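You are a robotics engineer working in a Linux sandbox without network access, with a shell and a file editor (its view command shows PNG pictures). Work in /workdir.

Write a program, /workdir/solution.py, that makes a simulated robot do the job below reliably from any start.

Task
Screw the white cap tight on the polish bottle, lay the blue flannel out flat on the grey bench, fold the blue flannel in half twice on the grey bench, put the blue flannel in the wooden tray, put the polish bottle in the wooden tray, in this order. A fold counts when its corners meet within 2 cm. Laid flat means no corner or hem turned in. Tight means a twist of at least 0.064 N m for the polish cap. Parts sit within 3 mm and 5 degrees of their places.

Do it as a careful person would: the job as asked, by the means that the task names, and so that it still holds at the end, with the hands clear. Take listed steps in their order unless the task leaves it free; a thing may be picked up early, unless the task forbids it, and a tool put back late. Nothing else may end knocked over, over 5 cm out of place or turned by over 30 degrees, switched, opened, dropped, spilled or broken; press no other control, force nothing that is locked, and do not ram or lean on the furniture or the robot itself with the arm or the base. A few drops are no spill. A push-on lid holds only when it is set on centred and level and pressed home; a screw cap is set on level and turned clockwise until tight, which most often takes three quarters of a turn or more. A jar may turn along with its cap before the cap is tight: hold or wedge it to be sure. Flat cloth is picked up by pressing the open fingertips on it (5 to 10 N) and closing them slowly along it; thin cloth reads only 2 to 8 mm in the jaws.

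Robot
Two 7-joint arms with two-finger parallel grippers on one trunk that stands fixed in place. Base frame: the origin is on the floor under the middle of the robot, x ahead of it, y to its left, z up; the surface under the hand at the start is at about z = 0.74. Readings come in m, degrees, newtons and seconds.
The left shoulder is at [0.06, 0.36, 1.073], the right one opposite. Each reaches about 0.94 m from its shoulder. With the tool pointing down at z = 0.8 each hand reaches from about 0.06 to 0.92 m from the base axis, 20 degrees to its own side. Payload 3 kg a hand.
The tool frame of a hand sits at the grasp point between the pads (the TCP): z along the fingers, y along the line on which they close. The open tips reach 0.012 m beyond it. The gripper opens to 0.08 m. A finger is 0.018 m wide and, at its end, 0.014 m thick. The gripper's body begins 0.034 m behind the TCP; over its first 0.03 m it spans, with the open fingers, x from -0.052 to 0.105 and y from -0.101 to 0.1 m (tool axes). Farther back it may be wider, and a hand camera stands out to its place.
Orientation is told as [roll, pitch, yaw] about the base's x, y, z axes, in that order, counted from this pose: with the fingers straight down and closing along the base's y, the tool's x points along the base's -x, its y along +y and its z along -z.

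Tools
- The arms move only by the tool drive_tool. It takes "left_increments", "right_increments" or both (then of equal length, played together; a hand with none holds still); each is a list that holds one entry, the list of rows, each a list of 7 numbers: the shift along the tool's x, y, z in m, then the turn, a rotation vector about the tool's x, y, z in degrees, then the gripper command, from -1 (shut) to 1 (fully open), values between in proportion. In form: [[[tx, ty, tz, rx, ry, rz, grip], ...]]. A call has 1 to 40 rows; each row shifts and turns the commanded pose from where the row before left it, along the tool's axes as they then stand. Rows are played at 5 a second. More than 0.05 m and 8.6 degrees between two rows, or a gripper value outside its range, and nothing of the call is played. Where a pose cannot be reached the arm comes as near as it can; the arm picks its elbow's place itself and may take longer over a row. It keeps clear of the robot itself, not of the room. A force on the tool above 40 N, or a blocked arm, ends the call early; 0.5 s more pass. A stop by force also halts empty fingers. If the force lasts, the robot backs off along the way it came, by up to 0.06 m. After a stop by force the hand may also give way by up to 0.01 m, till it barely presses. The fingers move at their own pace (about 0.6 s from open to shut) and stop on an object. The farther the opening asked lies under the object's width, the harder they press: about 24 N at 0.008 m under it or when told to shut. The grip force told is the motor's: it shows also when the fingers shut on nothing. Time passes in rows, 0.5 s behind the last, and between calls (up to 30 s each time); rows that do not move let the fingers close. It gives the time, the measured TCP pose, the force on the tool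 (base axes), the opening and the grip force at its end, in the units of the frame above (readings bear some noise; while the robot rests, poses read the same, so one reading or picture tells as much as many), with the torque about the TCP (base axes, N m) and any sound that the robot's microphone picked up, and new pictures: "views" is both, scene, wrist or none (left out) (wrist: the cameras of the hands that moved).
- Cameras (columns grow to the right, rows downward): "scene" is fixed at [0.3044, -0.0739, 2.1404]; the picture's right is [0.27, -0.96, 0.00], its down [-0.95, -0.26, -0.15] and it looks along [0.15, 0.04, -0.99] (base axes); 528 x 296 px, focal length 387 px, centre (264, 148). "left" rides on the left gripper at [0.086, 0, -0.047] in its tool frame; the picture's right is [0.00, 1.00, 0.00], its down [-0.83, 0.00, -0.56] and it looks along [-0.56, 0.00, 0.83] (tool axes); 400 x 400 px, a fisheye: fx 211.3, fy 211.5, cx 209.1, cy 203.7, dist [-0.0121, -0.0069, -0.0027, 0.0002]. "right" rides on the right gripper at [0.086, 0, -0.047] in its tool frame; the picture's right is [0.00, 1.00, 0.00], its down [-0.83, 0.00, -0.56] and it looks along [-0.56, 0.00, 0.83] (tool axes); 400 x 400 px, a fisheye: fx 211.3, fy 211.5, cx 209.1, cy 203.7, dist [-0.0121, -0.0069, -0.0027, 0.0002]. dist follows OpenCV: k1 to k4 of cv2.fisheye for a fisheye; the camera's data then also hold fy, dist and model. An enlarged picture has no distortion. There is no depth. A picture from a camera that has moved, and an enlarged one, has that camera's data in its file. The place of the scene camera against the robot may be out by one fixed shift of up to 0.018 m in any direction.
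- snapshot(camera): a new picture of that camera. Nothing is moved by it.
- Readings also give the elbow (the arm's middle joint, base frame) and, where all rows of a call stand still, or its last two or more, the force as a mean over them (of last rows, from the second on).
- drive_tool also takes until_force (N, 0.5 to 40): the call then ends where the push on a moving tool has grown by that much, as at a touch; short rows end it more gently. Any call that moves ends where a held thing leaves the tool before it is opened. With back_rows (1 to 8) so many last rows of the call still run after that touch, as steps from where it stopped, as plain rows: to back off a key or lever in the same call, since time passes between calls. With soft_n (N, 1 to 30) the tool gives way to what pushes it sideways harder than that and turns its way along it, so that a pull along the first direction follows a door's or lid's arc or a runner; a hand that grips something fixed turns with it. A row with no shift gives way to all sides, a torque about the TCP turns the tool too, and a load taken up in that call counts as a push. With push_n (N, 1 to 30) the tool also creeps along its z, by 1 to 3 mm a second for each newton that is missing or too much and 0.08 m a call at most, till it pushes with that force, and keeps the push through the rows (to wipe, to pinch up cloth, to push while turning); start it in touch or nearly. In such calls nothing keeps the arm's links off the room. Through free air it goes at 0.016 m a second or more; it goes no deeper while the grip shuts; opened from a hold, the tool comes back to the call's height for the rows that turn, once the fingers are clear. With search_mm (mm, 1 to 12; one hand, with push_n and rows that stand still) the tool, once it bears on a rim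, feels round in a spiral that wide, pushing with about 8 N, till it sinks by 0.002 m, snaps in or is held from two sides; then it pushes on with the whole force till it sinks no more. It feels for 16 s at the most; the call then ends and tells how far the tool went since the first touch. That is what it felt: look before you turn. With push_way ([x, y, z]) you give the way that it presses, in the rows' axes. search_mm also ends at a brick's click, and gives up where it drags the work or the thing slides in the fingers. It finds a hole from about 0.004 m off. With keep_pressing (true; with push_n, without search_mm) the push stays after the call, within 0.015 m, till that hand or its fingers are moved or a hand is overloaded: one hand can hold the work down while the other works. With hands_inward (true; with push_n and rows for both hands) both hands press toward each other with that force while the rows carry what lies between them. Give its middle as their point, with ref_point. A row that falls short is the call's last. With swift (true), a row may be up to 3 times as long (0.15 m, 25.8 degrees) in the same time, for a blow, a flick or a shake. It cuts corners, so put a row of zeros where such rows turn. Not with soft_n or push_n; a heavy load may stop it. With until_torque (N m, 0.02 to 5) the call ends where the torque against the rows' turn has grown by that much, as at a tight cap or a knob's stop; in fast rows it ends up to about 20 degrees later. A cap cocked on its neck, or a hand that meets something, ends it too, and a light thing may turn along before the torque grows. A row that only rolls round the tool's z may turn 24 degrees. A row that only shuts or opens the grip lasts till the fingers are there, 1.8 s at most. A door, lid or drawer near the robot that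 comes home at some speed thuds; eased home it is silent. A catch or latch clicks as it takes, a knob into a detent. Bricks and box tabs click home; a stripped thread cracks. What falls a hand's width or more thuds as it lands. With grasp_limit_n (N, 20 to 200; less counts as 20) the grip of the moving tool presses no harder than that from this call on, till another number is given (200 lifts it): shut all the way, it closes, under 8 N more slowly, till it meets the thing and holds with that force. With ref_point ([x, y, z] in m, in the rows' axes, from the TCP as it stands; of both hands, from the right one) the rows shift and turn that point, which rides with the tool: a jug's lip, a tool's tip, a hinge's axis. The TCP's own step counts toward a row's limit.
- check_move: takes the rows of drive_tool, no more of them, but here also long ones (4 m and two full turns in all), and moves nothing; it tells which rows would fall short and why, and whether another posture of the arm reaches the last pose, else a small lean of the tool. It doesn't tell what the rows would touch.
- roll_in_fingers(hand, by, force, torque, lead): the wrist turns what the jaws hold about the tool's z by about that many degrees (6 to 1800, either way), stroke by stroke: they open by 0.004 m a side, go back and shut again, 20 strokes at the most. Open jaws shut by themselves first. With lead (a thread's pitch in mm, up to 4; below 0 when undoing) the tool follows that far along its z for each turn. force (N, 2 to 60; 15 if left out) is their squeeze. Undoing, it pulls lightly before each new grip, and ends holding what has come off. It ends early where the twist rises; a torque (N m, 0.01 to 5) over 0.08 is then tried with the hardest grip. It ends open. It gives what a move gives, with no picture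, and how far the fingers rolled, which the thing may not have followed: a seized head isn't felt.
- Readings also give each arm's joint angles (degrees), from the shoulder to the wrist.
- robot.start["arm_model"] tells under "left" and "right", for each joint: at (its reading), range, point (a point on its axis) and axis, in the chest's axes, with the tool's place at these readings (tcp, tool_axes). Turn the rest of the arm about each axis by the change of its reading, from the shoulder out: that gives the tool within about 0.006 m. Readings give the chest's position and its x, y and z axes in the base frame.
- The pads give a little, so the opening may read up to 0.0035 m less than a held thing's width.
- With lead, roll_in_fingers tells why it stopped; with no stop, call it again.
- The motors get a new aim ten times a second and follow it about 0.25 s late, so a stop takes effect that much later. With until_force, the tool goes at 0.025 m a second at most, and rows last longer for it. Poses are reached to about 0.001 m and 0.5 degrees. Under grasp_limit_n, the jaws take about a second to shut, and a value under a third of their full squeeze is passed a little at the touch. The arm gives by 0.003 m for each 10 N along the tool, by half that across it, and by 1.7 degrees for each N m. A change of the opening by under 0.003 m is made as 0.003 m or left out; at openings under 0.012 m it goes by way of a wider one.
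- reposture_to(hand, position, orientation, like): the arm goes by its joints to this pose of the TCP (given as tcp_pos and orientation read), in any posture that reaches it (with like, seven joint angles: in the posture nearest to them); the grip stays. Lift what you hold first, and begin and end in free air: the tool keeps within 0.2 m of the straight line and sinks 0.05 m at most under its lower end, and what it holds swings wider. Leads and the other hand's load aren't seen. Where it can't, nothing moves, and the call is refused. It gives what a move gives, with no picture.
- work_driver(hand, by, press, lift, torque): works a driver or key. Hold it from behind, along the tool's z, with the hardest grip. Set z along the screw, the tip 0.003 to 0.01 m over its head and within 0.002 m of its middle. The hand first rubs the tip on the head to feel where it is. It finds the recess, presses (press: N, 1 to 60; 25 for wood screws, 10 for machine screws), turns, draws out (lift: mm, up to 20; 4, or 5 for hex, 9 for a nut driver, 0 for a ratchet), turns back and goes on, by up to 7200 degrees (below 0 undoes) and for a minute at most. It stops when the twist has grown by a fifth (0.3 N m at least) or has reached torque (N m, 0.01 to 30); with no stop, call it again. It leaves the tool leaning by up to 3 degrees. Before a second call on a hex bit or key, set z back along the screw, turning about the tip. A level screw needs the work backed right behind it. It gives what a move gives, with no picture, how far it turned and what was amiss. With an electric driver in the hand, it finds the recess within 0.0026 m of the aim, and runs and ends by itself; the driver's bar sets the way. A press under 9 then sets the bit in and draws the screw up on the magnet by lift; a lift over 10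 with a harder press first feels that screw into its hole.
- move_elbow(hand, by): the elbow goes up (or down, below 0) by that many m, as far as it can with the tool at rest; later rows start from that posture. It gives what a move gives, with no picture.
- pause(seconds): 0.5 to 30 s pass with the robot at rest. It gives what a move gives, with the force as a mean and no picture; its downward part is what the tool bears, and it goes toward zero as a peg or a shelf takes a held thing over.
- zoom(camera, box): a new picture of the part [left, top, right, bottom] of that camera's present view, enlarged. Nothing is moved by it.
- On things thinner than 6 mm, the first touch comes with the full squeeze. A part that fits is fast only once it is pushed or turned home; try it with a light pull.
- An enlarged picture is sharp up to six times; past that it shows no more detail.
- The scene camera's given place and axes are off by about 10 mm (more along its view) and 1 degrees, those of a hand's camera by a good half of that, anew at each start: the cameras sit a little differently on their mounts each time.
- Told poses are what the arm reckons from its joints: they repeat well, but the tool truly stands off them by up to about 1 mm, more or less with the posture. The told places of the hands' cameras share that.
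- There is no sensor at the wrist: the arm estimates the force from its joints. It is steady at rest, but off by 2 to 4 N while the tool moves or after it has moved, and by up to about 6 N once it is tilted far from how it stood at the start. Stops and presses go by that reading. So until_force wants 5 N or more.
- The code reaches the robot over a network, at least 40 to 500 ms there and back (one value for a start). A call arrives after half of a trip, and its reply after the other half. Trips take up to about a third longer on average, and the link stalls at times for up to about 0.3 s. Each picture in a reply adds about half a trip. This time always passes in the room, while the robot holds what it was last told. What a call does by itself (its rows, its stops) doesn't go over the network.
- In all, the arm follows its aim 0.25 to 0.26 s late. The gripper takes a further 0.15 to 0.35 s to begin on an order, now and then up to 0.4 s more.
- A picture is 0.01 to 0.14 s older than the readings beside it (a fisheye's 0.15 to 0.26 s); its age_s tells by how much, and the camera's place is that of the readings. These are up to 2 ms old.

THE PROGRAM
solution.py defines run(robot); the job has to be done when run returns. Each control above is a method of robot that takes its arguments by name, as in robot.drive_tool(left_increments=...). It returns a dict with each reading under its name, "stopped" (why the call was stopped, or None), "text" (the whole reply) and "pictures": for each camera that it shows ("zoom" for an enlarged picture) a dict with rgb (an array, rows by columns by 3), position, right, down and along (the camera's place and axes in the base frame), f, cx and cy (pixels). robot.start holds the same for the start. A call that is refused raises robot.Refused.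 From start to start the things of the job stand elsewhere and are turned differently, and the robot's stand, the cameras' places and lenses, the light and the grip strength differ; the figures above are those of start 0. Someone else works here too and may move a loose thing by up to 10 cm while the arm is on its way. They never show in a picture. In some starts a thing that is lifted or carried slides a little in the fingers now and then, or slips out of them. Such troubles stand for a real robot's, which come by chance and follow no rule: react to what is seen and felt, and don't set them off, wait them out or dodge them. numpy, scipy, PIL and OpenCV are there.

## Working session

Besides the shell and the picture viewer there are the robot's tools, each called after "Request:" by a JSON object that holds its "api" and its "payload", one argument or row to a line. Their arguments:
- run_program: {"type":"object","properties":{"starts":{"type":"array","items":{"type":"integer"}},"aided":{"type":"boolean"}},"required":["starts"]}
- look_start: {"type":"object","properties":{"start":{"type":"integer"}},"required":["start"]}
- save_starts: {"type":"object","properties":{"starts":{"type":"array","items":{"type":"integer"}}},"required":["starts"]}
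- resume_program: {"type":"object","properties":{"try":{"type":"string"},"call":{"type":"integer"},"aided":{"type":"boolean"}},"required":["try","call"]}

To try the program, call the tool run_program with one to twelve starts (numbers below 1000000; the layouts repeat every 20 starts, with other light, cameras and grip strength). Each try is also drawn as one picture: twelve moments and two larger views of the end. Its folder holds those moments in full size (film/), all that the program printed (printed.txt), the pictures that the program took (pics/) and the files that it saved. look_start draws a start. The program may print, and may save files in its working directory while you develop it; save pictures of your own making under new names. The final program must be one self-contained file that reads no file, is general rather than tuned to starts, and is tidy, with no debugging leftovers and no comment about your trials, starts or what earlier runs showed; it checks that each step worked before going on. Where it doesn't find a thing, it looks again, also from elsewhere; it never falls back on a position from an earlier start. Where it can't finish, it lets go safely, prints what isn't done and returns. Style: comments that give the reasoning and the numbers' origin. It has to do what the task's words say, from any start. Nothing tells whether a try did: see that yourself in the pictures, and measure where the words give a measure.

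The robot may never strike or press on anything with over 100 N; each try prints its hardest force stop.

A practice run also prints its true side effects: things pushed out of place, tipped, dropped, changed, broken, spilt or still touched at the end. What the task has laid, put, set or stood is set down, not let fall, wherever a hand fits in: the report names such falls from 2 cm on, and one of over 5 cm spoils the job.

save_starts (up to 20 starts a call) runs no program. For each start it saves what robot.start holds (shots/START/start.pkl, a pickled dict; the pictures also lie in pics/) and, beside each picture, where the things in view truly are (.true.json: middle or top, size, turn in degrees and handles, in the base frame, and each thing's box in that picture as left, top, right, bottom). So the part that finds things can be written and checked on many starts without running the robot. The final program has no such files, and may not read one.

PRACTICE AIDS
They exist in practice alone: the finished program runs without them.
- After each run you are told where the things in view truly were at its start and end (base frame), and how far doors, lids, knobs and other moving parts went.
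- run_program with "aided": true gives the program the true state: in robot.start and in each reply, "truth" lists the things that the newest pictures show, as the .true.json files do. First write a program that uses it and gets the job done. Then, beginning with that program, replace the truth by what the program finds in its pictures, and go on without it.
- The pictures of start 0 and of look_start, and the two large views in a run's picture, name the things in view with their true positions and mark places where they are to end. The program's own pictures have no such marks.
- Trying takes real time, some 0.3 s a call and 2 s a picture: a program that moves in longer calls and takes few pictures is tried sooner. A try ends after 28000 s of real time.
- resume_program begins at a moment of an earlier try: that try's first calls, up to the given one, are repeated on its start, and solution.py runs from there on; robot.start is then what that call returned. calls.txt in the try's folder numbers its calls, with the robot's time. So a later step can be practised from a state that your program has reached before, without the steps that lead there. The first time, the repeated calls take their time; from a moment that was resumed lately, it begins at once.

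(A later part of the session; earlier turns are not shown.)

```bash
cd /workdir; cat src/b_vision.py
```

```text
# ---------------------------------------------------------------- cameras

def project(picture, points):
    ray = np.asarray(points, float) - picture["position"]
    x, y, z = ray @ picture["right"], ray @ picture["down"], ray @ picture["along"]
    if picture.get("model") == "fisheye":
        radius = np.hypot(x, y) + 1e-12
        angle = np.arctan2(radius, z)
        scale = angle * np.polyval([*picture["dist"][::-1], 1], angle ** 2) / radius
    else:
        scale = 1 / np.maximum(z, 1e-6)
    return np.stack([picture["cx"] + picture["f"] * x * scale,
                     picture["cy"] + picture.get("fy", picture["f"]) * y * scale], -1)


def remounted(picture, error):
    """The picture with its camera shifted and turned by the mount's error, given in tool axes."""
    axes, change = picture["tool"], error - picture.get("error", 0)
    turn = Rotation.from_rotvec(axes @ change[3:]).as_matrix()
    return dict(picture, error=error, position=picture["position"] + axes @ change[:3],
                **{name: turn @ picture[name] for name in ("right", "down", "along")})


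def find_pads(pictures, tcp):
    """The last picture, a point on each open pad, and the pixels at which these show.

    The pads are the only thing that is dark in pictures from different places. The point is where
    a pad's end meets its innermost bulge, at (0.0065, +-0.0368, 0.011) in the tool frame."""
    axes = pictures[-1]["tool"]
    grey = np.max([p["rgb"].mean(2) / np.median(p["rgb"][100:300, 100:300]) for p in pictures], 0)
    grey = cv2.GaussianBlur(grey, (0, 0), 0.7)
    seen = []
    for side in (-1, 1):
        corner = project(pictures[-1], tcp + axes @ [0, side * 0.043, 0.003]).astype(int) - 45
        patch = cv2.resize(grey[corner[1]:corner[1] + 90, corner[0]:corner[0] + 90], None,
                           fx=4, fy=4, interpolation=cv2.INTER_CUBIC)
        dark = patch < 0.52 * np.percentile(patch, 4) + 0.48 * np.median(patch)
        dark = cv2.morphologyEx(dark.astype("u1"), cv2.MORPH_OPEN, disc(25))
        _, labels, stats, middles = cv2.connectedComponentsWithStats(dark)
        weight = stats[1:, cv2.CC_STAT_AREA] / (1 + ((middles[1:] - 180) ** 2).sum(1) / 100 ** 2)
        if len(weight) == 0:
            return None
        rows, columns = np.nonzero(labels == 1 + np.argmax(weight))
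        if not 8000 < len(rows) < 30000:        # a pad covers about 28 x 42 px, here 4 times enlarged
            return None
        end = np.percentile(rows, 2)
        bulge = np.percentile(columns[rows < end + 104], 50 - 48 * side)
        seen.append(corner + (np.array([bulge, end]) + 0.5) / 4 - 0.5)
    marks = tcp + np.array([[0.0065, -0.0368, 0.011], [0.0065, 0.0368, 0.011]]) @ axes.T
    return pictures[-1], marks, np.array(seen)


def fit_mount(pads, views=()):
    """The mount's error that best explains where the pads show and, in `views`, the same points
    on the bench as (picture, places). Returns it with the points' true places and the misfit."""
    spread = np.repeat([0.005, 0.009], 3)       # of the mounts: half the scene camera's, in m and radians
    known = [(pads[0], pads[1], pads[2])] if pads else []
    shown = [(picture, project(picture, on_bench(places))) for picture, places in views]

    def misfit(x):
        off = [(project(remounted(p, x[:6]), marks) - seen) / 0.7 for p, marks, seen in known]
        off += [(project(remounted(p, x[:6]), on_bench(x[6:])) - seen) / 0.4 for p, seen in shown]
        return np.concatenate([x[:6] / spread] + [part.ravel() for part in off])

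    fit = least_squares(misfit, np.append(np.zeros(6), views[0][1] if views else []), x_scale=0.005)
    return fit.x[:6], fit.x[6:].reshape(-1, 2), fit.cost


def on_bench(places, z=BENCH + 0.002):
    places = np.reshape(places, (-1, 2))
    return np.c_[places, np.full(len(places), z)]


def disc(size):
    return cv2.getStructuringElement(cv2.MORPH_ELLIPSE, (size, size))


class Plan:
    """A picture redrawn as seen from straight above, true to scale at one height."""

    def __init__(self, pictures, middle, half, z=BENCH + 0.002, grain=0.001, below=0.25):
        self.grain, self.z = grain, z
        self.origin = np.asarray(middle, float)[:2] - half
        size = np.round(2 * np.broadcast_to(half, 2) / grain).astype(int)
        self.xy = self.place(np.stack(np.meshgrid(np.arange(size[0]), np.arange(size[1])), -1))
        points = np.dstack([self.xy, np.full(self.xy.shape[:2], z)])
        self.rgb = np.zeros((size[1], size[0], 3), "f4")
        self.seen = np.zeros((size[1], size[0]), bool)
        for picture in pictures:
            pixel = project(picture, points).astype("f4")
            height, width = picture["rgb"].shape[:2]
            inside = (pixel > 1).all(-1) & (pixel < [width - 2, height - 2]).all(-1)
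            inside &= open_view(picture, points, below)
            rgb = cv2.remap(picture["rgb"], pixel[..., 0], pixel[..., 1], cv2.INTER_CUBIC)
            self.rgb[inside] = rgb[inside]
            self.seen |= inside

    def place(self, pixel):
        return self.origin + (np.asarray(pixel) + 0.5) * self.grain

    def tint(self, white):
        """Logarithms of red and of blue over green, less those of the grey bench."""
        return tints(cv2.GaussianBlur(self.rgb, (0, 0), 0.8)) - white

    def outlines(self, mask):
        """The outlines of a mask's blobs in the base frame, the largest first."""
        found = cv2.findContours(mask.astype("u1"), cv2.RETR_EXTERNAL, cv2.CHAIN_APPROX_NONE)[0]
        return [self.place(c[:, 0]) for c in sorted(found, key=cv2.contourArea, reverse=True)]


def open_view(picture, points, below=0.25):
    """Which points lie within the lens's circle and short of the fingers, whose tips show
    14 degrees (a slope of 0.25) below its axis."""
    ray = points - picture["position"]
    along = ray @ picture["along"]
    return (along > 0.59 * np.linalg.norm(ray, axis=-1)) & (ray @ picture["down"] < below * along)


def tints(rgb):
    level = np.log(np.asarray(rgb, "f4") + 8)
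    return level[..., [0, 2]] - level[..., [1]]


def area(outline):
    return cv2.contourArea(np.asarray(outline, "f4"))


# ---------------------------------------------------------------- the flannel in pictures

def blue_mask(plan, white):
    """The flannel is 0.75 bluer than red, so its edge lies at half that; the sheen on its
    ridges brings it down to 0.2. Teal things are no bluer than they are green."""
    tint = plan.tint(white)
    blueness = (tint[..., 1] - tint[..., 0]) * (plan.seen & (tint[..., 1] > 0.04))
    sheen = cv2.erode((blueness > 0.18).astype("u1"), disc(5))
    return cv2.morphologyEx((blueness > 0.38) | sheen, cv2.MORPH_CLOSE, disc(3))


def flannel_outline(plan, white):
    """The outline of the largest blue patch, a point each millimetre, counter-clockwise."""
    found = plan.outlines(blue_mask(plan, white))
    if not found or area(found[0]) < 0.02 ** 2:
        return None
    line = gaussian_filter1d(found[0], 1.0, axis=0, mode="wrap")
    if cv2.contourArea(line.astype("f4"), True) < 0:
        line = line[::-1]
    line = np.vstack([line, line[:1]])
    length = np.append(0, np.cumsum(np.linalg.norm(np.diff(line, axis=0), axis=1)))
    steps = np.arange(0, length[-1], 0.001)
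    return np.stack([np.interp(steps, length, line[:, k]) for k in (0, 1)], 1)


BLUNT = 3.0      # the flaw from which a bend no longer passes for a corner


class Corner:
    """A corner of an outline: tip, way (unit bisector, inward), angle, index on the outline,
    and flaw: about 1 or less for a cut corner lying flat, more for the rounded bend of a fold."""

    def __init__(self, outline, index):
        hems, bend = [], 0
        for side in (-1, 1):
            hem = outline[(index + side * np.arange(4, 25)) % len(outline)]
            middle = hem.mean(0)
            along, across = np.linalg.svd(hem - middle)[2]
            hems.append((middle, along * np.sign(along @ (middle - outline[index]))))
            bend = max(bend, np.abs((hem - middle) @ across).max())
        (a, along_a), (b, along_b) = hems
        self.tip = a + along_a * np.linalg.lstsq(np.c_[along_a, -along_b], b - a, rcond=None)[0][0]
        self.way = unit(along_a + along_b)
        self.angle = np.degrees(np.arccos(np.clip(along_a @ along_b, -1, 1)))
        self.index = index
        blunt = np.linalg.norm(outline - self.tip, axis=1).min()
        self.flaw = abs(self.angle - 90) / 25 + bend / 0.001 + max(0, blunt - 0.002) / 0.002


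def inner_angles(outline, arm):
    """The angle at each point of an outline, between the points `arm` millimetres to either side."""
    back, ahead = np.roll(outline, arm, 0) - outline, np.roll(outline, -arm, 0) - outline
    cross = ahead[:, 0] * back[:, 1] - ahead[:, 1] * back[:, 0]
    return np.degrees(np.arctan2(cross, (back * ahead).sum(1))) % 360


def corners_of(outline, arm=12, widest=135):
    """Where the outline bends outward by more than 45 degrees within `arm` millimetres."""
    angle = inner_angles(outline, arm)
    sharpest = np.min([np.roll(angle, k) for k in range(-arm, arm + 1)], 0)
    return [Corner(outline, i) for i in np.nonzero((angle < widest) & (angle == sharpest))[0]]


def holds_on(outline, point):
    """The places to pinch: corners, blunt bends, under which a corner is often tucked, and
    the place nearest to a point."""
    found = [c for c in corners_of(outline) if c.flaw < BLUNT]
    nearest = np.linalg.norm(outline - point, axis=1).argmin()
    for bend in corners_of(outline, 40) + [Corner(outline, nearest)]:
        tip = outline[bend.index]
        if all(np.linalg.norm(c.tip - tip) > 0.035 for c in found):
            bend.tip, bend.flaw = tip, BLUNT
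            bend.way = leftward(unit(outline[(bend.index + 25) % len(outline)] - outline[bend.index - 25]))
            found.append(bend)
    return found


class Sheet:
    """Straight lines through the four sides of an outline. Their `corners` come in the order
    near left, near right, far right, far left; `gaps` tells how far the cloth stays off each,
    `points` its angle there, and `dent` how far it strays from the lines elsewhere."""

    def __init__(self, outline):
        box = cv2.boxPoints(cv2.minAreaRect(outline.astype("f4"))).astype(float)
        box = box[np.argsort([(bearing(p - box.mean(0)) - 90) % 360 for p in box])]
        sides = np.roll(box, -1, 0) - box
        depths = np.array([(outline - a) @ leftward(unit(side)) for a, side in zip(box, sides)])
        normals, offsets = [], []
        for k, (a, side) in enumerate(zip(box, sides)):
            hem = outline[(depths.argmin(0) == k) & (np.abs((outline - a) @ side / (side @ side) - 0.5) < 0.38)]
            line = [*unit(side), *a]
            if len(hem) > 20:
                line = cv2.fitLine((1000 * hem).astype("f4"), cv2.DIST_HUBER, 0, 0.01, 0.01).ravel() / [1, 1, 1000, 1000]
            normals.append(leftward(line[:2]))
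            offsets.append(normals[-1] @ line[2:])
        normals, offsets = np.array(normals), np.array(offsets)
        self.place(np.array([np.linalg.lstsq(normals[[k - 1, k]], offsets[[k - 1, k]], rcond=None)[0]
                             for k in range(4)]))
        to_corners = np.linalg.norm(outline[:, None] - self.corners, axis=-1)
        self.gaps = to_corners.min(0)
        self.points = np.array([inner_angles(outline, 7)[near].min() for near in (to_corners < self.gaps + 0.002).T])
        self.dent = np.abs(outline @ normals.T - offsets).min(1)[to_corners.min(1) > 0.05].max(initial=0)
        self.outline = outline

    def place(self, corners):
        self.corners, self.middle = corners, corners.mean(0)
        lengthwise = (corners[2] + corners[3] - corners[0] - corners[1]) / 2
        self.ahead, self.length = unit(lengthwise), np.linalg.norm(lengthwise)
        self.left = leftward(self.ahead)
        self.width = (corners[0] + corners[3] - corners[1] - corners[2]) @ self.left / 2


def edge_along(outline, point, way):
    """Where the outline is met on going from `point` along `way`, over a fingertip's width."""
    ahead, aside = ((outline - point) @ np.c_[way, leftward(way)]).T
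    met = ahead[(np.abs(aside) < 0.008) & (ahead > 0)]
    if len(met) == 0:
        raise Failed("an edge of the flannel is not to be seen")
    return point + way * np.median(met[met < met.min() + 0.015])


# ---------------------------------------------------------------- the hard things in pictures

TRAY = np.array([0.32, 0.235])      # outside; its rim is 0.025 high and 0.005 thick
RIM, FLOOR = BENCH + 0.025, BENCH + 0.005
CAP_RADIUS, CAP_HEIGHT = 0.0125, 0.017
NECK = BENCH + 0.1055               # the white insert in the bottle's mouth, 0.0165 across
CAPPED = BENCH + 0.108              # the top of the cap once it is screwed down
BOTTLE_RADIUS = 0.021


def grey_mask(plan, white):
    """The bare bench: no tint, and neither much darker nor much lighter than most of it."""
    level = cv2.GaussianBlur(plan.rgb.mean(2), (0, 0), 0.8)
    plain = plan.seen & (np.abs(plan.tint(white)).max(2) < 0.07)
    usual = np.percentile(level[plain], 60) if plain.any() else 1
    return plain & (level > 0.55 * usual) & (level < 1.35 * usual)


def front_edge(picture, white):
    """The x of the bench's front edge, where the largest grey patch ends toward the robot.
    About 0.007 m of that patch is the slab's front face."""
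    plan = Plan([picture], (0.42, picture["position"][1]), (0.27, 0.2), z=BENCH, grain=0.002)
    grey = cv2.morphologyEx(grey_mask(plan, white).astype("u1"), cv2.MORPH_OPEN, disc(9))
    _, labels, stats, _ = cv2.connectedComponentsWithStats(grey)
    bench = labels == 1 + np.argmax(stats[1:, cv2.CC_STAT_AREA])
    return 0.007 + plan.origin[0] + plan.grain * np.median(bench.argmax(1)[bench.any(1)])


class Tray:
    """`along` points down its length, away from the robot, and `across` to its left."""

    def __init__(self, middle, yaw):
        self.middle, self.along, self.across = np.array(middle), heading(yaw), heading(yaw + 90)
        self.right = self.at(0, -TRAY[1] / 2)[1] - TRAY[0] / 2 * abs(self.along[1])

    def at(self, along, across):
        return self.middle + along * self.along + across * self.across

    def local(self, points):
        return (np.asarray(points) - self.middle) @ np.c_[self.along, self.across]

    def outside(self, points):
        return (np.abs(self.local(points)) - TRAY / 2).max(-1)


def find_tray(picture, white):
    """Fits the tray's outline to a dark brown patch: red 0.37 over green, where the light
    wood of the next bench has 0.17. The flannel may lie in it."""
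    plan = Plan([picture], (0.7, picture["position"][1]), (0.38, 0.5), z=RIM, grain=0.002)
    tint = plan.tint(white)
    brown = plan.seen & (tint[..., 0] > 0.24) & (tint[..., 1] < -0.1)
    inner = cv2.erode(plan.seen.astype("u1"), disc(7))
    for outline in plan.outlines(cv2.morphologyEx(brown.astype("u1"), cv2.MORPH_CLOSE, disc(3)))[:3]:
        column, row = ((outline - plan.origin) / plan.grain).astype(int).T
        edge = outline[inner[row, column] > 0]
        middle, _, yaw = cv2.minAreaRect(outline.astype("f4"))
        if len(edge) < 150:
            continue
        fit = least_squares(lambda p: Tray(p[:2], p[2]).outside(edge) + 0.001, [*middle, (yaw + 45) % 90 - 45],
                            loss="cauchy", f_scale=0.004, x_scale=[0.01, 0.01, 3])
        tray = Tray(fit.x[:2], fit.x[2])
        on_rim = tray.local(edge[np.abs(fit.fun) < 0.008])
        if len(on_rim) > 0.5 * len(edge) and np.all(np.ptp(on_rim, axis=0) > (0.1, 0.21)):
            return tray
    return None


def white_discs(picture, white, middle, half, z, radius):
    """Middles of white discs of this radius at this height, the clearest first. A third of
    the rim may be faint, since a cap's white wall adjoins its top on the camera's side."""
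    plan = Plan([picture], middle, half, z, 0.0005 if half < 0.08 else 0.001, below=0.42)
    level = cv2.GaussianBlur(np.log(np.maximum(plan.rgb[..., 2], 0) + 8), (0, 0), 0.7)
    ways = heading(np.arange(0, 360, 15)).T

    def ring(image, size):
        return np.array([cv2.warpAffine(image, np.c_[np.eye(2), -way * size / plan.grain], image.shape[::-1])
                         for way in ways])

    score = np.sort(ring(level, radius - 0.003) - ring(level, radius + 0.003), 0)[8]
    plain = (plan.seen & (np.abs(plan.tint(white)).max(2) < 0.12)).astype("f4")
    score *= (ring(plain, radius / 2).mean(0) > 0.8) & (ring(plan.seen.astype("f4"), radius + 0.004).min(0) > 0.9)
    steps = ring(level, radius - 0.001) - ring(level, radius + 0.001)
    near = int(0.007 / plan.grain)
    peaks = np.argwhere((score > 0.1) & (score == cv2.dilate(score, disc(3 * near | 1))))
    found = []
    for row, column in sorted(peaks, key=lambda p: -score[tuple(p)]):
        part = np.s_[row - near:row + near + 1, column - near:column + near + 1]
        free = ways @ unit(plan.xy[row, column] - picture["position"][:2]) > -0.3
        fit = np.tanh(steps[free][(np.s_[:], *part)] / 0.3).mean(0)
        weight = np.maximum(fit - 0.85 * fit.max(), 1e-6)
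        found.append(np.average(plan.xy[part].reshape(-1, 2), 0, weight.ravel()))
    return found


def colours_round(picture, xy, radius, z):
    ring = on_bench(xy + radius * heading(np.arange(0, 360, 15)).T, z)
    pixel = project(picture, ring).astype("f4")[None]
    return cv2.remap(picture["rgb"], pixel[..., 0], pixel[..., 1], cv2.INTER_LINEAR)[0]


def amber(tint):
    """The bottle is 1.0 redder than blue; the tray has 0.6."""
    return (tint[..., 0] - tint[..., 1] > 0.72) & (tint[..., 1] < -0.25)


def find_bottles(picture, white, middle, half, capped, floor=BENCH):
    """The bottle is a white top over an amber shoulder."""
    z, radius = (CAPPED, CAP_RADIUS) if capped else (NECK, 0.0082)
    for xy in white_discs(picture, white, middle, half, z + floor - BENCH, radius):
        if amber(tints(colours_round(picture, xy, 0.017, floor + 0.075)) - white).mean() > 0.5:
            yield xy


class Cap:
    """A spot that may be the cap. Seen from straight above it is `upright` if it is a full disc.
    On its side it is a block, 0.017 m long in the direction `axis`; open end up it is hollow."""

    def __init__(self, outline, plan, lighter, brown):
        box = cv2.boxPoints(cv2.minAreaRect(1000 * outline.astype("f4"))).astype(float) / 1000
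        short, long = sorted(np.diff(box[:3], axis=0), key=np.linalg.norm)
        self.xy, self.sides = box.mean(0), np.linalg.norm([short, long], axis=1)
        away = np.linalg.norm(plan.xy - self.xy, axis=-1)
        middle, rim = np.median(lighter[away < 0.005]), np.percentile(lighter[abs(away - 0.011) < 0.0015], 60)
        hollow = middle < 0.7 * rim
        self.axis = None if hollow or self.sides[0] > max(0.0205, 0.86 * self.sides[1]) else bearing(short)
        self.upright = not hollow and self.axis is None
        # The cap is 1.5 times as light as the bench and lies apart; the bottle's white top has amber by it.
        round_it = plan.seen & (abs(away - 0.025) < 0.007)
        self.likely = ((rim > 1.03 if hollow else middle > 1.4) and brown[away < 0.025].mean() < 0.04
                       and np.sum(abs(lighter[round_it] - 0.9) < 0.3) > 0.7 * round_it.sum())


def find_caps(picture, white, middle, half):
    """Untinted spots of the cap's size: light ones, and dark ones for its inside."""
    plan = Plan([picture], middle, half, BENCH + CAP_HEIGHT)
    if not plan.seen.any():
        return
    blue = np.where(plan.seen, plan.rgb[..., 2], np.median(plan.rgb[plan.seen, 2])).clip(0, 255).astype("u1")
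    lighter = (cv2.GaussianBlur(blue, (0, 0), 0.8) + 8.0) / (cv2.medianBlur(blue, 61) + 8.0)
    tint = plan.tint(white)
    plain = plan.seen & (np.abs(tint).max(2) < 0.15)
    for mask in (lighter > 1.25, lighter < 0.75):
        for outline in plan.outlines(cv2.morphologyEx((plain & mask).astype("u1"), cv2.MORPH_CLOSE, disc(3))):
            if 0.012 ** 2 < area(cv2.convexHull(outline.astype("f4"))) < 0.033 ** 2:
                cap = Cap(outline, plan, lighter, plan.seen & amber(tint))
                if cap.likely and 0.013 < cap.sides[0] and cap.sides[1] < 0.04:
                    yield cap
```

```bash
cd /workdir; cat src/e_bottle.py; cat dev/mock.py
```

```text
# ---------------------------------------------------------------- the bottle

CAP_GRIP = 0.015                # TCP over the ground for taking the cap: the tips stay 0.003 m off it
SEATED = NECK + 0.005           # TCP height when the cap so held sits on the thread; it screws down 0.005 m
BODY_GRIP = 0.079               # TCP over the bottle's foot: the pads under its shoulder, the palm over its cap
EYE = 0.045                     # TCP over the cap and over the neck for a last look: the same, so errors cancel


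class Bottle:
    def __init__(self, arms, eyes, site, flannel):
        self.arms, self.eyes, self.site, self.flannel = arms, eyes, site, flannel
        self.xy = self.cap = self.lie = None
        self.capped, self.pushes = False, 0
        for hand, picture in site.pictures.items():
            view = picture, eyes.white[hand], np.array([site.front + 0.14, site.tray.middle[1]]), 0.33
            self.xy = self.bottle_in(*view) if self.xy is None else self.xy
            self.cap = self.cap_in(*view) if self.cap is None else self.cap

    def ground(self, xy):
        return FLOOR if self.site.tray.outside(xy) < 0 else BENCH

    # Each finder takes a picture and the square to search in it, and returns a place or None.

    def bottle_in(self, picture, white, middle, half):
        return next((xy for capped in (self.capped, not self.capped)
                     for xy in find_bottles(picture, white, middle, half, capped, self.ground(middle))), None)

    def cap_in(self, picture, white, middle, half):
        """Also notes how the cap lies."""
        caps = [cap for cap in find_caps(picture, white, middle, half) if cap.xy[0] > self.site.front]
        self.lie = min(caps, key=lambda cap: abs(cap.sides[1] - 2 * CAP_RADIUS), default=None)
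        return self.lie and self.lie.xy

    def cap_top_in(self, picture, white, middle, _):
        tops = white_discs(picture, white, middle, 0.03, self.ground(middle) + CAP_HEIGHT, CAP_RADIUS)
        return tops[0] if tops else None

    def search(self, finder, guess):
        """Looks from above where a thing was last, then all along the bench's front and into the tray."""
        site = self.site
        places = [np.array([site.front + x, site.tray.middle[1] + y])
                  for x, y in ((0.12, 0), (0.12, -0.2), (0.12, 0.2), (0.12, -0.4), (0.36, 0), (0.36, -0.3))]
        if guess is not None:
            places = [guess] + sorted(places, key=lambda xy: np.linalg.norm(xy - guess))
        for xy in places:
            hand = handier(xy)
            picture = self.eyes.survey(hand, xy, 0.12, 0, height=1.04)
            found = finder(picture, self.eyes.white[hand], xy, 0.2)
            keep('search', picture, self.eyes.white[hand], xy, found)  # DEV
            if found is not None:
                return found
        return None

    def look_down(self, hand, finder, xy, yaw):
        """A thing's place as seen from straight above it, or None."""
        for _ in range(3):
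            picture = self.eyes.survey(hand, xy, 0, yaw, height=0.93)
            seen = finder(picture, self.eyes.white[hand], xy, 0.075)
            keep('down', picture, self.eyes.white[hand], xy, seen, finder.__name__)  # DEV
            if seen is None or np.linalg.norm(seen - xy) < 0.015:
                break
            xy = seen
        return seen

    def home_in(self, hand, finder, q):
        """Brings the hand to pose q and then right over the thing that it sees there, which may
        have been moved meanwhile. Returns the thing's place, or None."""
        arms = self.arms
        arms.must({hand: [moved(arms.pose[hand], z=max(CLEAR, arms.pose[hand][2])), moved(q, z=max(CLEAR, q[2]))]}, turn=8.4)
        for _ in range(4):
            arms.must({hand: [q]}, look=True, **({"until_force": 8} if q[2] < CLEAR else {}))
            picture, white = self.eyes.picture(hand), self.eyes.white[hand]
            xy = finder(picture, white, q[:2], 0.06)
            keep('home', picture, white, q, xy, finder.__name__)  # DEV
            if xy is None or np.linalg.norm(xy - q[:2]) < 0.005:
                return xy
            q = moved(q, xy - q[:2])
        return None

    def look_at(self, hand):
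        seen = self.look_down(hand, self.bottle_in, self.xy, bearing(outward(hand, self.xy)))
        if seen is None:
            raise Failed("the bottle is not where it was")
        self.xy = seen

    def locate(self):
        self.xy = self.search(self.bottle_in, self.xy)
        if self.xy is None:
            raise Failed("the bottle is not to be seen")

    def release(self, hand, opening):
        """Takes the load off, since the arm would spring down by as much as it gives, and opens."""
        arms = self.arms
        push = max(0, arms.reply[hand + "_contact_force"][2])
        arms.go({hand: [moved(arms.pose[hand], up=0.0003 * push), None]})
        arms.go({hand: [(None, opening)]})

    def check_width(self, hand, width):
        if not -0.0035 < self.arms.width[hand] - width < 0.002:
            raise Failed("the jaws do not hold what they should")

    def free_yaw(self, hand, xy):
        """The yaw at which the gripper keeps off the bottle and its fingers off the tray's rim."""
        def cost(yaw):
            ahead, aside = (self.xy - xy) @ np.c_[heading(yaw), heading(yaw + 90)]
            body = min(max(abs(ahead) - 0.035, abs(aside) - 0.1), max(abs(ahead + 0.03) - 0.08, abs(aside) - 0.035))
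            rim = np.abs(self.site.tray.outside(xy + np.outer([-0.03, 0.03], heading(yaw + 90)))).min()
            return max(0, 0.045 - body) + max(0, 0.018 - rim) + abs(yaw - straight) * 1e-5

        straight = bearing(outward(hand, xy))
        return min((straight + off for off in range(-180, 181, 10) if yaw_fits(hand, xy, straight + off)), key=cost)

    def find_cap(self):
        """Looks straight down on the cap. Returns the hand that does so."""
        for _ in range(5):
            if self.cap is not None:
                hand = handier(self.cap, self.xy)
                seen = self.look_down(hand, self.cap_in, self.cap, self.free_yaw(hand, self.cap))
                if seen is not None:
                    self.cap = seen
                    return hand
            self.cap = self.search(self.cap_in, self.xy if self.cap is None else self.cap)
            if self.cap is None and self.pushes < 2:
                self.pushes += 1
                self.flannel.push_aside()
            elif self.cap is None:
                break
        self.capped = True      # the bottle is the one place left to try
        raise Failed("the cap is not to be seen")

    def grip_cap(self, hand, q):
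        arms = self.arms
        arms.must({hand: [moved(q, up=0.025)]})
        arms.must({hand: [q]}, step=0.005, until_force=6)
        arms.must({hand: [(None, 0.0)]})

    def put_cap(self, hand, lean):
        """Sets the cap down in the tray, where it cannot roll off and the hand has room to lean."""
        arms, tray = self.arms, self.site.tray
        self.cap = tray.at(-0.045, 0)
        q = pose(self.cap, FLOOR + 0.017 + lean * 0.00008, bearing(tray.along) - 180 * SIDE[hand], lean * tray.along)
        arms.must({hand: [moved(arms.pose[hand], z=CLEAR), moved(q, z=CLEAR, lean=(0, 0)), moved(q, up=0.02)]}, turn=8.4)
        arms.go({hand: [q]}, step=0.004, until_force=6)
        arms.must({hand: [(None, arms.width[hand] + 0.01)] * 4})
        arms.must({hand: [moved(q, up=0.04), moved(q, z=CLEAR, lean=(0, 0))]}, turn=8.4)

    def tip_over(self, hand):
        """Tips a cap that lies on its side or open end up onto its next face, which takes up to 62
        degrees. The gripper's body lets the hand lean 22 toward its camera and 50 away from it."""
        arms, tray, axis = self.arms, self.site.tray, self.lie.axis
        q = pose(self.cap, self.ground(self.cap) + CAP_GRIP, self.free_yaw(hand, self.cap))
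        if np.linalg.norm(self.cap - tray.at(-0.045, 0)) < 0.05:
            back = bearing(tray.along) - 180 * SIDE[hand]
            yaw = back if axis is None else back + wrap(2 * (axis - back)) / 2
            yaw = yaw if yaw_fits(hand, q, yaw) else yaw + 180 * SIDE[hand]
            q = moved(q, up=0.002, yaw=yaw, lean=22 * heading(yaw))
        arms.must({hand: [(moved(q, z=CLEAR), 0.046)]}, turn=8.4)
        self.grip_cap(hand, q)
        if arms.width[hand] < CAP_HEIGHT - 0.004:
            raise Failed("the cap is not in the jaws")
        self.put_cap(hand, 50)
        things('tipped')  # DEV

    def take_cap(self):
        """Returns the hand that holds it, open end down."""
        arms = self.arms
        for _ in range(8):
            hand = self.find_cap()
            print('# lie', _r(1000 * self.lie.sides, 1), self.lie.upright, self.lie.axis, TRUTH.get('polish cap'))  # DEV
            if np.linalg.norm(self.cap - self.xy) < 0.085:      # the gripper's body would meet the bottle
                self.move(max((self.before_tray(y) for y in (-0.08, 0.085)), key=lambda xy: np.linalg.norm(xy - self.cap)))
            elif self.lie.upright:
                break
            else:
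                self.tip_over(hand)
        else:
            raise Failed("the cap does not stand upright")
        yaw, ground = self.free_yaw(hand, self.cap), self.ground(self.cap)
        arms.must({hand: [(None, 0.046)]})
        xy = self.home_in(hand, self.cap_top_in, pose(self.cap, ground + CAP_HEIGHT + EYE, yaw))
        if xy is None:
            raise Failed("the cap is not where it was")
        self.grip_cap(hand, pose(xy, ground + CAP_GRIP, yaw))
        self.check_width(hand, 2 * CAP_RADIUS)
        arms.must({hand: [pose(xy, NECK + EYE, yaw)]}, step=0.03)
        self.cap = xy
        return hand

    def set_cap(self, hand):
        """The cap clears the neck by 0.001 m; where it bears on the rim, it is tried farther and
        farther aside, on a lattice whose points leave no more than that between them."""
        arms = self.arms
        # the wrist stays as it was over the cap, so that the arm's own errors cancel too
        twist = arms.pose[hand][3] - bearing(outward(hand, self.cap))
        lattice = sorted(((i + j % 2 / 2, 0.87 * j) for i in range(-2, 3) for j in range(-2, 3)),
                         key=lambda p: np.hypot(p[0], 1.1 * p[1]))[:19]
        for _ in range(3):
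            yaw = bearing(outward(hand, self.xy)) + twist
            xy = self.home_in(hand, self.bottle_in, pose(self.xy, NECK + EYE, yaw))
            self.check_width(hand, 2 * CAP_RADIUS)
            if xy is None:
                xy = self.bottle_in(self.eyes.survey(hand, self.xy, 0.12, height=1.04), self.eyes.white[hand], self.xy, 0.2)
                self.xy = self.xy if xy is None else xy
                continue
            for ahead, aside in 0.0018 * np.array(lattice):
                self.xy = xy + ahead * heading(yaw) + aside * heading(yaw + 90)
                q = pose(self.xy, SEATED + 0.013, yaw)
                arms.must({hand: [moved(arms.pose[hand], z=max(q[2], arms.pose[hand][2])), moved(q, up=0.002), q]}, step=0.01)
                touched = not arms.go({hand: [moved(q, up=-0.019)]}, step=0.002, until_force=5)
                things('set')  # DEV
                self.check_width(hand, 2 * CAP_RADIUS)
                if not touched:
                    break
                if arms.pose[hand][2] < SEATED + 0.003:
                    self.capped = True
                    return
            arms.must({hand: [moved(arms.pose[hand], z=NECK + EYE)]})
        self.put_cap(hand, 0)
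        raise Failed("the cap does not go on the bottle's neck")

    def turn_cap(self, hand):
        """Turns the cap clockwise while pressing the bottle onto the bench. It takes a turn and a half
        to its stop; then the bottle turns along, against a friction of 26 N x 0.3 x 0.014 m = 0.11 N m."""
        arms = self.arms
        yaw = bearing(outward(hand, self.xy)) + 150 - 45 * SIDE[hand]       # from here the wrist has 290 degrees
        strokes = [(12, 290), (12, 270), (20, 150), (26, 45)]
        if arms.opening[hand] == 0:
            strokes.insert(0, (12, np.clip(arms.pose[hand][3] - yaw + 290, 8, 120)))
        for push, angle in strokes:
            if arms.opening[hand] > 0:
                arms.must({hand: [pose(self.xy, max(arms.pose[hand][2], SEATED - 0.002), arms.pose[hand][3])]})
                arms.must({hand: [moved(arms.pose[hand], yaw=yaw)]}, turn=20)
                arms.must({hand: [pose(self.xy, SEATED - 0.003, yaw), (None, 0.0)]})
            self.check_width(hand, 2 * CAP_RADIUS)
            here = arms.pose[hand]
            arms.must({hand: [None] * int(push / 4) + [moved(here, yaw=here[3] - angle)]},
                      turn=min(20, angle / 8), push_n=push)
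            things('turned')  # DEV
            self.xy = arms.pose[hand][:2]
            self.release(hand, 0.04)

    def cap_height(self, hand):
        """Feels how far the top stands over that of a cap that is screwed down; a bare neck gives -0.005."""
        arms = self.arms
        self.look_at(hand)
        q = pose(self.xy, CAPPED + TIPS + 0.015, arms.pose[hand][3])
        arms.must({hand: [(moved(q, up=0.02), 0.0), q, None]})
        arms.go({hand: [moved(q, up=-0.025)]}, step=0.002, until_force=5)
        height = arms.pose[hand][2] - TIPS - CAPPED
        print('# cap height', height)  # DEV
        arms.must({hand: [q, (None, 0.04)]})
        return height

    def let_go(self):
        """Sets down what a hand still holds, and lifts both hands clear."""
        arms = self.arms
        for hand in HANDS:
            if arms.opening[hand] < 0.002 and arms.width[hand] > 0.01:
                arms.go({hand: [moved(arms.pose[hand], z=BENCH + CAP_GRIP)]}, until_force=5)
                self.release(hand, min(0.08, arms.width[hand] + 0.02))
            if arms.pose[hand][2] < CLEAR:
                arms.go({hand: [moved(arms.pose[hand], z=CLEAR + 0.02)]})

    def close(self):
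        """Screws the cap on tight."""
        lost = self.xy is None
        for _ in range(10):
            try:
                if lost:
                    self.locate()
                if self.capped:
                    hand = handier(self.xy)
                    self.capped = self.cap_height(hand) > -0.0025
                if not self.capped:
                    hand = self.take_cap()
                    self.set_cap(hand)
                self.turn_cap(hand)
                if abs(self.cap_height(hand)) < 0.0017:
                    return
            except Failed as trouble:
                print('# trouble', trouble); things('trouble')  # DEV
                self.let_go()
                lost = True
        raise Failed("the cap is not screwed on")

    def carry(self, hand, spot):
        arms = self.arms
        # it is taken with the lean that the far end of its way needs, so that it stays upright
        far = max(self.xy, spot, key=lambda xy: np.linalg.norm(xy - SHOULDER[hand][:2]))
        q = reaching(hand, pose(far, BENCH + BODY_GRIP, bearing(outward(hand, far))), 25)
        if q is None:
            raise Failed("the bottle's place is out of reach")
        start, end = (moved(q, xy - far, z=self.ground(xy) + BODY_GRIP) for xy in (self.xy, spot))
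        arms.must({hand: [(moved(start, z=CAPPED + EYE), 0.07), moved(start, z=CAPPED + 0.03)]})
        arms.must({hand: [start]}, until_force=6)
        arms.must({hand: [(None, 0.0)]})
        self.check_width(hand, 2 * BOTTLE_RADIUS)
        over = RIM + BODY_GRIP + 0.017
        arms.must({hand: [moved(start, z=over), moved(end, z=over), moved(end, up=0.02)]}, step=0.02)
        self.xy = spot
        arms.go({hand: [moved(end, up=-0.008)]}, step=0.003, until_force=5)
        self.release(hand, 0.07)
        things('moved')  # DEV

    def move(self, spot):
        """Stands the bottle on a spot."""
        for _ in range(6):
            try:
                hand = handier(self.xy, spot)
                self.look_at(hand)
                if np.linalg.norm(self.xy - spot) < 0.012:
                    return
                self.carry(hand, spot)
            except Failed as trouble:
                print('# trouble', trouble); things('trouble')  # DEV
                self.let_go()
                self.locate()
        raise Failed("the bottle could not be moved")

    def before_tray(self, across):
        """A spot on the free strip between the tray and the bench's edge."""
        near = self.site.tray.at(-TRAY[0] / 2, across)
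        return np.array([(self.site.front + near[0]) / 2, near[1]])

    def stand_aside(self):
        """The left gripper needs 0.19 m beside the flannel."""
        if self.xy[1] < self.site.left + 0.19:
            self.move(np.maximum(self.before_tray(0.085), (0, self.site.left + 0.22)))

    def into_tray(self, outline):
        """Stands it between the flannel, whose outline is given, and the tray's far end."""
        self.site.look_at_tray()
        tray = self.site.tray
        last = TRAY[0] / 2 - 0.005 - BOTTLE_RADIUS
        first = min(last, tray.local(outline)[:, 0].max() + BOTTLE_RADIUS)
        self.move(tray.at(min(first + 0.025, (first + last) / 2), 0.05))
# kinematic stand-in for smoke tests: python3 dev/mock.py START
import sys,os,pickle,numpy as np,cv2
sys.path.insert(0,'/workdir/dev'); from lay import truth
from scipy.spatial.transform import Rotation as Rot
START=int(sys.argv[1]); d=f'/tmp/mock/start{START}'; os.makedirs(d,exist_ok=True); os.chdir(d)
S={}; exec(compile(open('/workdir/solution.py').read(),'solution.py','exec'),S)
T=truth(START%20); st=pickle.load(open(f'/workdir/shots/{START%20}/start.pkl','rb'))
W=dict(cloth=np.array(T['blue flannel']['own_corners'])[[3,0,2],:2],bottle=np.array(T['polish bottle']['centre'][:2]),cap=np.array([*T['polish cap']['centre'][:2],.757]) if 'polish cap' in T else np.array([.44,.05,.757]),capped=False,turned=0)
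tray=S['Tray'](T['care tray']['top'][:2],T['care tray']['yaw']+90); front=T['grey bench']['top'][0]-.435
def rect(c,yaw,l,w): u=S['heading'](yaw); v=S['leftward'](u); return np.array([c-u*l/2+v*w/2,c-u*l/2-v*w/2,c+u*l/2-v*w/2,c+u*l/2+v*w/2])
def render(p,n):
    px=np.stack(np.meshgrid(np.arange(n),np.arange(n)),-1); q=(px-[p['cx'],p['cy']])/p['f']
    if p.get('model'): r=np.linalg.norm(q,axis=-1,keepdims=True)+1e-9; v=np.dstack([q/r*np.sin(r),np.cos(r)])
    else: v=np.dstack([q,np.ones((n,n))])
    v=v@np.array([p['right'],p['down'],p['along']]); at=lambda z:p['position'][:2]+v[...,:2]*((z-p['position'][2])/np.minimum(v[...,2:],-1e-3))
    im=np.full((n,n,3),120,'u1'); im[at(.74)[...,0]<front]=(50,40,35); im[tray.outside(at(.765))<0]=(85,55,42)
    xy=at(.742); C=W['cloth']; sd=np.array([(xy-a)@S['leftward'](b-a) for a,b in zip(C,np.roll(C,-1,0))]); im[((sd>0).all(0)|(sd<0).all(0))&(xy[...,0]>front)]=(50,85,130)
    im[np.linalg.norm(at(W['cap'][2])-W['cap'][:2],axis=-1)<.0125]=215
    for z in np.arange(.74,.826,.004): im[np.linalg.norm(at(z)-W['bottle'],axis=-1)<.021]=(95,45,12)
    im[np.linalg.norm(at(.845)-W['bottle'],axis=-1)<.011]=(95,45,12)
    im[np.linalg.norm(at(.848 if W['capped'] else .8455)-W['bottle'],axis=-1)<(.0125 if W['capped'] else .0082)]=215
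    return im
class Robot:
    class Refused(Exception): pass
    def __init__(s):
        s.t=0; s.p={h:np.array(st[h+'_tcp_pos']) for h in S['HANDS']}; s.R={h:np.diag([-1.,1,-1]) for h in s.p}; s.w={h:.08 for h in s.p}; s.yaw={h:0. for h in s.p}; s.held={h:None for h in s.p}
        s.start=dict(st,**s.reply([])); s.start['pictures']=st['pictures']
    def cam(s,h):
        R=s.R[h]; return dict(position=s.p[h]+R@[.086,0,-.047],right=R@[0,1,0],down=R@[-.829,0,-.559],along=R@[-.559,0,.829],f=211.,fy=211.,cx=205.,cy=203.,dist=[0,0,0,0],model='fisheye')
    def reply(s,views,stopped=None,text=''):
        r=dict(time_s=s.t,stopped=stopped,text=text,pictures={})
        for h in s.p:
            r[h+'_tcp_pos']=s.p[h].copy(); r[h+'_orientation']=Rot.from_matrix(s.R[h]@np.diag([-1.,1,-1])).as_euler('xyz',degrees=True); r[h+'_width']=max(s.w[h],{'cap':.024,'bottle':.041,None:.003}[s.held[h]])
            r[h+'_grasp_force']=0; r[h+'_contact_force']=[0,0,0]; r[h+'_ft_torque']=[0,0,0]
            j=S['SIDE'][h]*(s.yaw[h]-S['bearing'](S['outward'](h,s.p[h]))); r[h+'_joint angles']=[0]*6+[j]
            if not -209<j<119: print('JOINT7',h,round(j),sys._getframe(5).f_code.co_name)
            if h in views: c=s.cam(h); r['pictures'][h]=dict(c,rgb=render(c,400))
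        C=W['cloth'] if len(W['cloth'])==4 else W['cloth'][[0,1,2,2]]
        r['truth']=[v for k,v in T.items() if k!='blue flannel']+[dict(T['blue flannel'],own_corners=np.c_[C,[.741]*4].tolist())]
        return r
    def drive_tool(s,views=None,**k):
        hs=[h for h in s.p if h+'_increments' in k]; stop=None
        for h in hs:
            rows=k[h+'_increments'][0]; assert 0<len(rows)<=40; s.t+=.2*len(rows)/len(hs)+.5
            for r in rows:
                r=np.array(r); assert np.linalg.norm(r[:3])<=.05 and abs(r[6])<=1+1e-9 and (np.linalg.norm(r[3:6])<=8.6 or (np.linalg.norm(np.r_[r[:3]*100,r[3:5]])<1e-3 and abs(r[5])<=24)),r
                s.p[h]=s.p[h]+s.R[h]@r[:3]; s.R[h]=s.R[h]@Rot.from_rotvec(r[3:6],degrees=True).as_matrix(); s.yaw[h]-=r[5]; w0=s.w[h]; s.w[h]=(r[6]+1)*.04
                onb=np.linalg.norm(s.p[h][:2]-W['bottle'])<.008; floor=.752
                if s.w[h]<.02<w0 and not s.held[h]:
                    if onb and s.p[h][2]<.83: s.held[h]='bottle'
                    elif np.linalg.norm(s.p[h]-W['cap'])<.012: s.held[h]='cap'
                if s.held[h]=='cap' and s.w[h]>.026 and not W['capped']: W['cap'][2]=.757+.005*(tray.outside(W['cap'][:2])<0)
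                if s.w[h]>{'cap':.026,'bottle':.043,None:0}[s.held[h]]: s.held[h]=None
                if s.held[h]=='bottle': W['bottle']=s.p[h][:2].copy(); floor=.819+.005*(tray.outside(W['bottle'])<0)
                if s.held[h]=='cap' and not W['capped']:
                    W['cap']=s.p[h]+[0,0,.002]
                    if onb and s.p[h][2]<.852: W['capped']=True
                if W['capped']: W['cap']=np.append(W['bottle'],.848)
                if onb and s.held[h]=='cap': floor=.8505 if W['turned']<200 else .8475; W['turned']+=r[5]
                elif onb and s.w[h]<.01 and not s.held[h]: floor=.861
                if s.p[h][2]<floor and (k.get('until_force') or k.get('push_n')):
                    s.p[h][2]=floor
                    if k.get('until_force'): stop='the push grew'; break
        return s.reply(hs if views else [],stop)
    def check_move(s,**k): return dict(text='ok')
    def snapshot(s,camera): return s.reply([camera]) if camera!='scene' else dict(s.reply([]),pictures=st['pictures'])
    def pause(s,seconds): return s.reply([])
    def zoom(s,camera,box):
        c=s.cam(camera); q=(np.array([box[0]+box[2],box[1]+box[3]])/2-[c['cx'],c['cy']])/211; r=np.linalg.norm(q)+1e-9
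        a=np.append(q/r*np.sin(r),np.cos(r))@np.array([c['right'],c['down'],c['along']]); rt=S['unit'](np.cross(c['down'],a))
        z=dict(position=c['position'],along=a,right=rt,down=np.cross(a,rt),cx=250.,cy=250.,f=250/np.tan((box[2]-box[0])/2/211)); return dict(s.reply([]),pictures={'zoom':dict(z,rgb=render(z,500))})
F=S['Flannel']; R=Robot()
def after(name,fn):
    old=getattr(F,name)
    def new(self,*a,**k): r=old(self,*a,**k); fn(self,*a); return r
    setattr(F,name,new)
after('bring_near',lambda f,c:W.update(cloth=W['cloth']+R.p['right'][:2]-c.tip))
after('hang_and_lay',lambda f,a,b:W.update(cloth=rect((R.p['left']+R.p['right'])[:2]/2-[.196,0],0,.389,.311)))
after('draw_on',lambda f,s,by:W.update(cloth=W['cloth']+[by,0]))
after('fold_once',lambda f,*a:W.update(cloth=rect(f.middle,0,.196,.311)))
after('fold_again',lambda f,*a:W.update(cloth=rect(f.middle,0,.157,.196)))
after('slide',lambda f,s,m,t:W.update(cloth=rect(m,t+S['bearing'](s.ahead),s.length,s.width)))
after('draw_in',lambda f,*a:W.update(cloth=rect(tray.at(-.04,0),S['bearing'](tray.along),.196,.157)))
if os.environ.get('BOX'): W['cloth']=rect(np.array([0.51,-0.30]),0,.314,.196) if os.environ['BOX']=='1' else np.array([[.304,-.189],[.288,-.503],[.679,-.527],[.693,-.222]])
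S['run'](R); print(START,'t=%.0f'%R.t)
if os.path.exists('log.txt'): print(*[l[:150] for l in open('log.txt').read().split('\n') if l.startswith(tuple(sys.argv[2:]) or ('FAILED','Not'))],sep='\n')
```

```bash
cd /workdir; ls runs | tail -30; for d in runs/076* runs/07[0-5]*; do f=$(find $d -name log.txt | head -1); [ -n "$f" ] && { echo == $d; grep -E "trouble|FAILED" $f | cut -c1-170 | sort | uniq -c | sort -rn | head -8; }; done 2>/dev/null | head -120; grep -n "def dab" -A14 runs/077*/solution.py
```

```text
061_start859
062_start290
063_start290
064_start290
065_start290
066_start290
067_start290
068_start290
069_start290
070_start290
071_start290
072_start290
073_start290
074_start290
075_start961
076_start980
076_start981
076_start982
076_start983
076_start984
076_start985
076_start986
076_start987
076_start988
076_start989
076_start990
076_start991
077_start290
078_start290
079_start290
== runs/076_start980
      2 # trouble a pose was out of reach
      1 T trouble cap [0.417, -0.128, 0.84] 0 bot [0.417, -0.128, 0.792] 0 rel 44.0
      1 FAILED a pose was out of reach
      1 # trouble stopped in row 9 (left hand): the held thing left the tool; the commanded pose is now the measured one
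      1 # trouble a fold of the flannel has not come out even
== runs/076_start981
      1 T trouble cap [0.415, 0.135, 0.84] 0 bot [0.415, 0.135, 0.792] 0 rel 318.0
      1 # trouble stopped in row 5 (left hand): the held thing left the tool; the commanded pose is now the measured one
== runs/076_start982
      9 # trouble a pose was out of reach
      3 # trouble a fold of the flannel has not come out even
      1 T trouble cap [0.528, 0.142, 0.748] 0 bot [0.473, 0.172, 0.792] 0 rel 340.0
      1 FAILED the flannel's folds do not come out even
      1 # trouble the cap is not where it was
== runs/076_start983
      2 T trouble cap [0.827, 0.16, 0.845] 0 bot [0.827, 0.16, 0.797] 0 rel 265.0
      2 # trouble the bottle is not where it was
      2 # trouble a pose was out of reach
      1 T trouble cap [0.521, -0.019, 0.748] 0 bot [0.44, 0.303, 0.792] 0 rel 53.0
      1 # trouble the cap is not where it was
      1 # trouble stopped in row 1 (right hand): the held thing left the tool; the commanded pose is now the measured one
== runs/076_start984
== runs/076_start985
      2 # trouble a pose was out of reach
      1 T trouble cap [0.402, 0.247, 0.84] 0 bot [0.402, 0.247, 0.792] 0 rel 151.0
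      1 T trouble cap [0.363, 0.054, 0.748] 0 bot [0.4, 0.237, 0.792] 0 rel 325.0
      1 FAILED a pose was out of reach
      1 # trouble the cap is not where it was
      1 # trouble the bottle is not where it was
== runs/076_start986
      1 T trouble cap [0.298, 0.009, 0.84] 0 bot [0.298, 0.009, 0.792] 0 rel 140.0
      1 FAILED the flannel is not laid flat
      1 # trouble the flannel is not in both hands
      1 # trouble the bottle is not where it was
      1 # trouble a pose was out of reach
== runs/076_start987
      3 # trouble a pose was out of reach
      1 FAILED the flannel does not lie in the tray
      1 # trouble stopped in row 1 (right hand): the held thing left the tool; the commanded pose is now the measured one
== runs/076_start988
== runs/076_start989
      1 T trouble cap [0.497, 0.127, 0.84] 0 bot [0.497, 0.127, 0.792] 0 rel 76.0
      1 # trouble stopped in row 10 (left hand): the force on the tool passed its limit at 40 N (the readings are from after the stop); the commanded pose is now the measured one
      1 # trouble a pose was out of reach
== runs/076_start990
      2 # trouble stopped in row 1 (right hand): the held thing left the tool; the commanded pose is now the measured one
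== runs/076_start991
      1 T trouble cap [0.553, 0.197, 0.748] 0 bot [0.545, -0.062, 0.792] 0 rel 36.0
      1 FAILED the flannel is not laid flat
      1 # trouble the flannel is not in both hands
      1 # trouble the cap is not where it was
      1 # trouble a pose was out of reach
== runs/070_start290
== runs/071_start290
      1 FAILED a move was refused: row 1 steps farther than a row can; nothing moved
== runs/072_start290
== runs/073_start290
== runs/074_start290
== runs/075_start961
1711:def dab(F,hand,xy,yaw,floor=BENCH):
1712-    arms=F.arms; q=pose(xy,floor+0.04,yaw)
1713-    arms.must({hand:[(moved(arms.pose[hand],z=max(arms.pose[hand][2],0.84)),0.0),moved(q,z=0.84),q]})
1714-    arms.go({hand:[moved(q,z=floor+0.008)]},step=0.003,until_force=5)
1715-    arms.must({hand:[moved(q,z=0.84)]},look=True); cloth('dab')
1716-def run(robot):
1717-    arms,eyes,site,F=sandbox(robot,L290); n=RUN()
1718-    try:
1719-        F.middle,F.radius=np.array([0.49,-0.27]),0.15
1720-        sheet=report(F,'fold2'); tray=site.tray
1721-        v={77:(0.044,5,8,0),78:(0.036,6,8,1)}.get(n,(0.044,5,8,0)); print('# variant',v)
1722-        if n==77: dab(F,RIGHT,sheet.corners[2]-0.015*sheet.ahead+0.015*sheet.left,0)
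1723-        F.slide(sheet,tray.at(SHORT/4+0.025-TRAY[0]/2,-TRAY[1]/2-0.05-LONG/4),wrap(bearing(tray.across)-bearing(-sheet.ahead)))
1724-        sheet=report(F,'slid')
1725-        by_side(F,sheet,*v)
```

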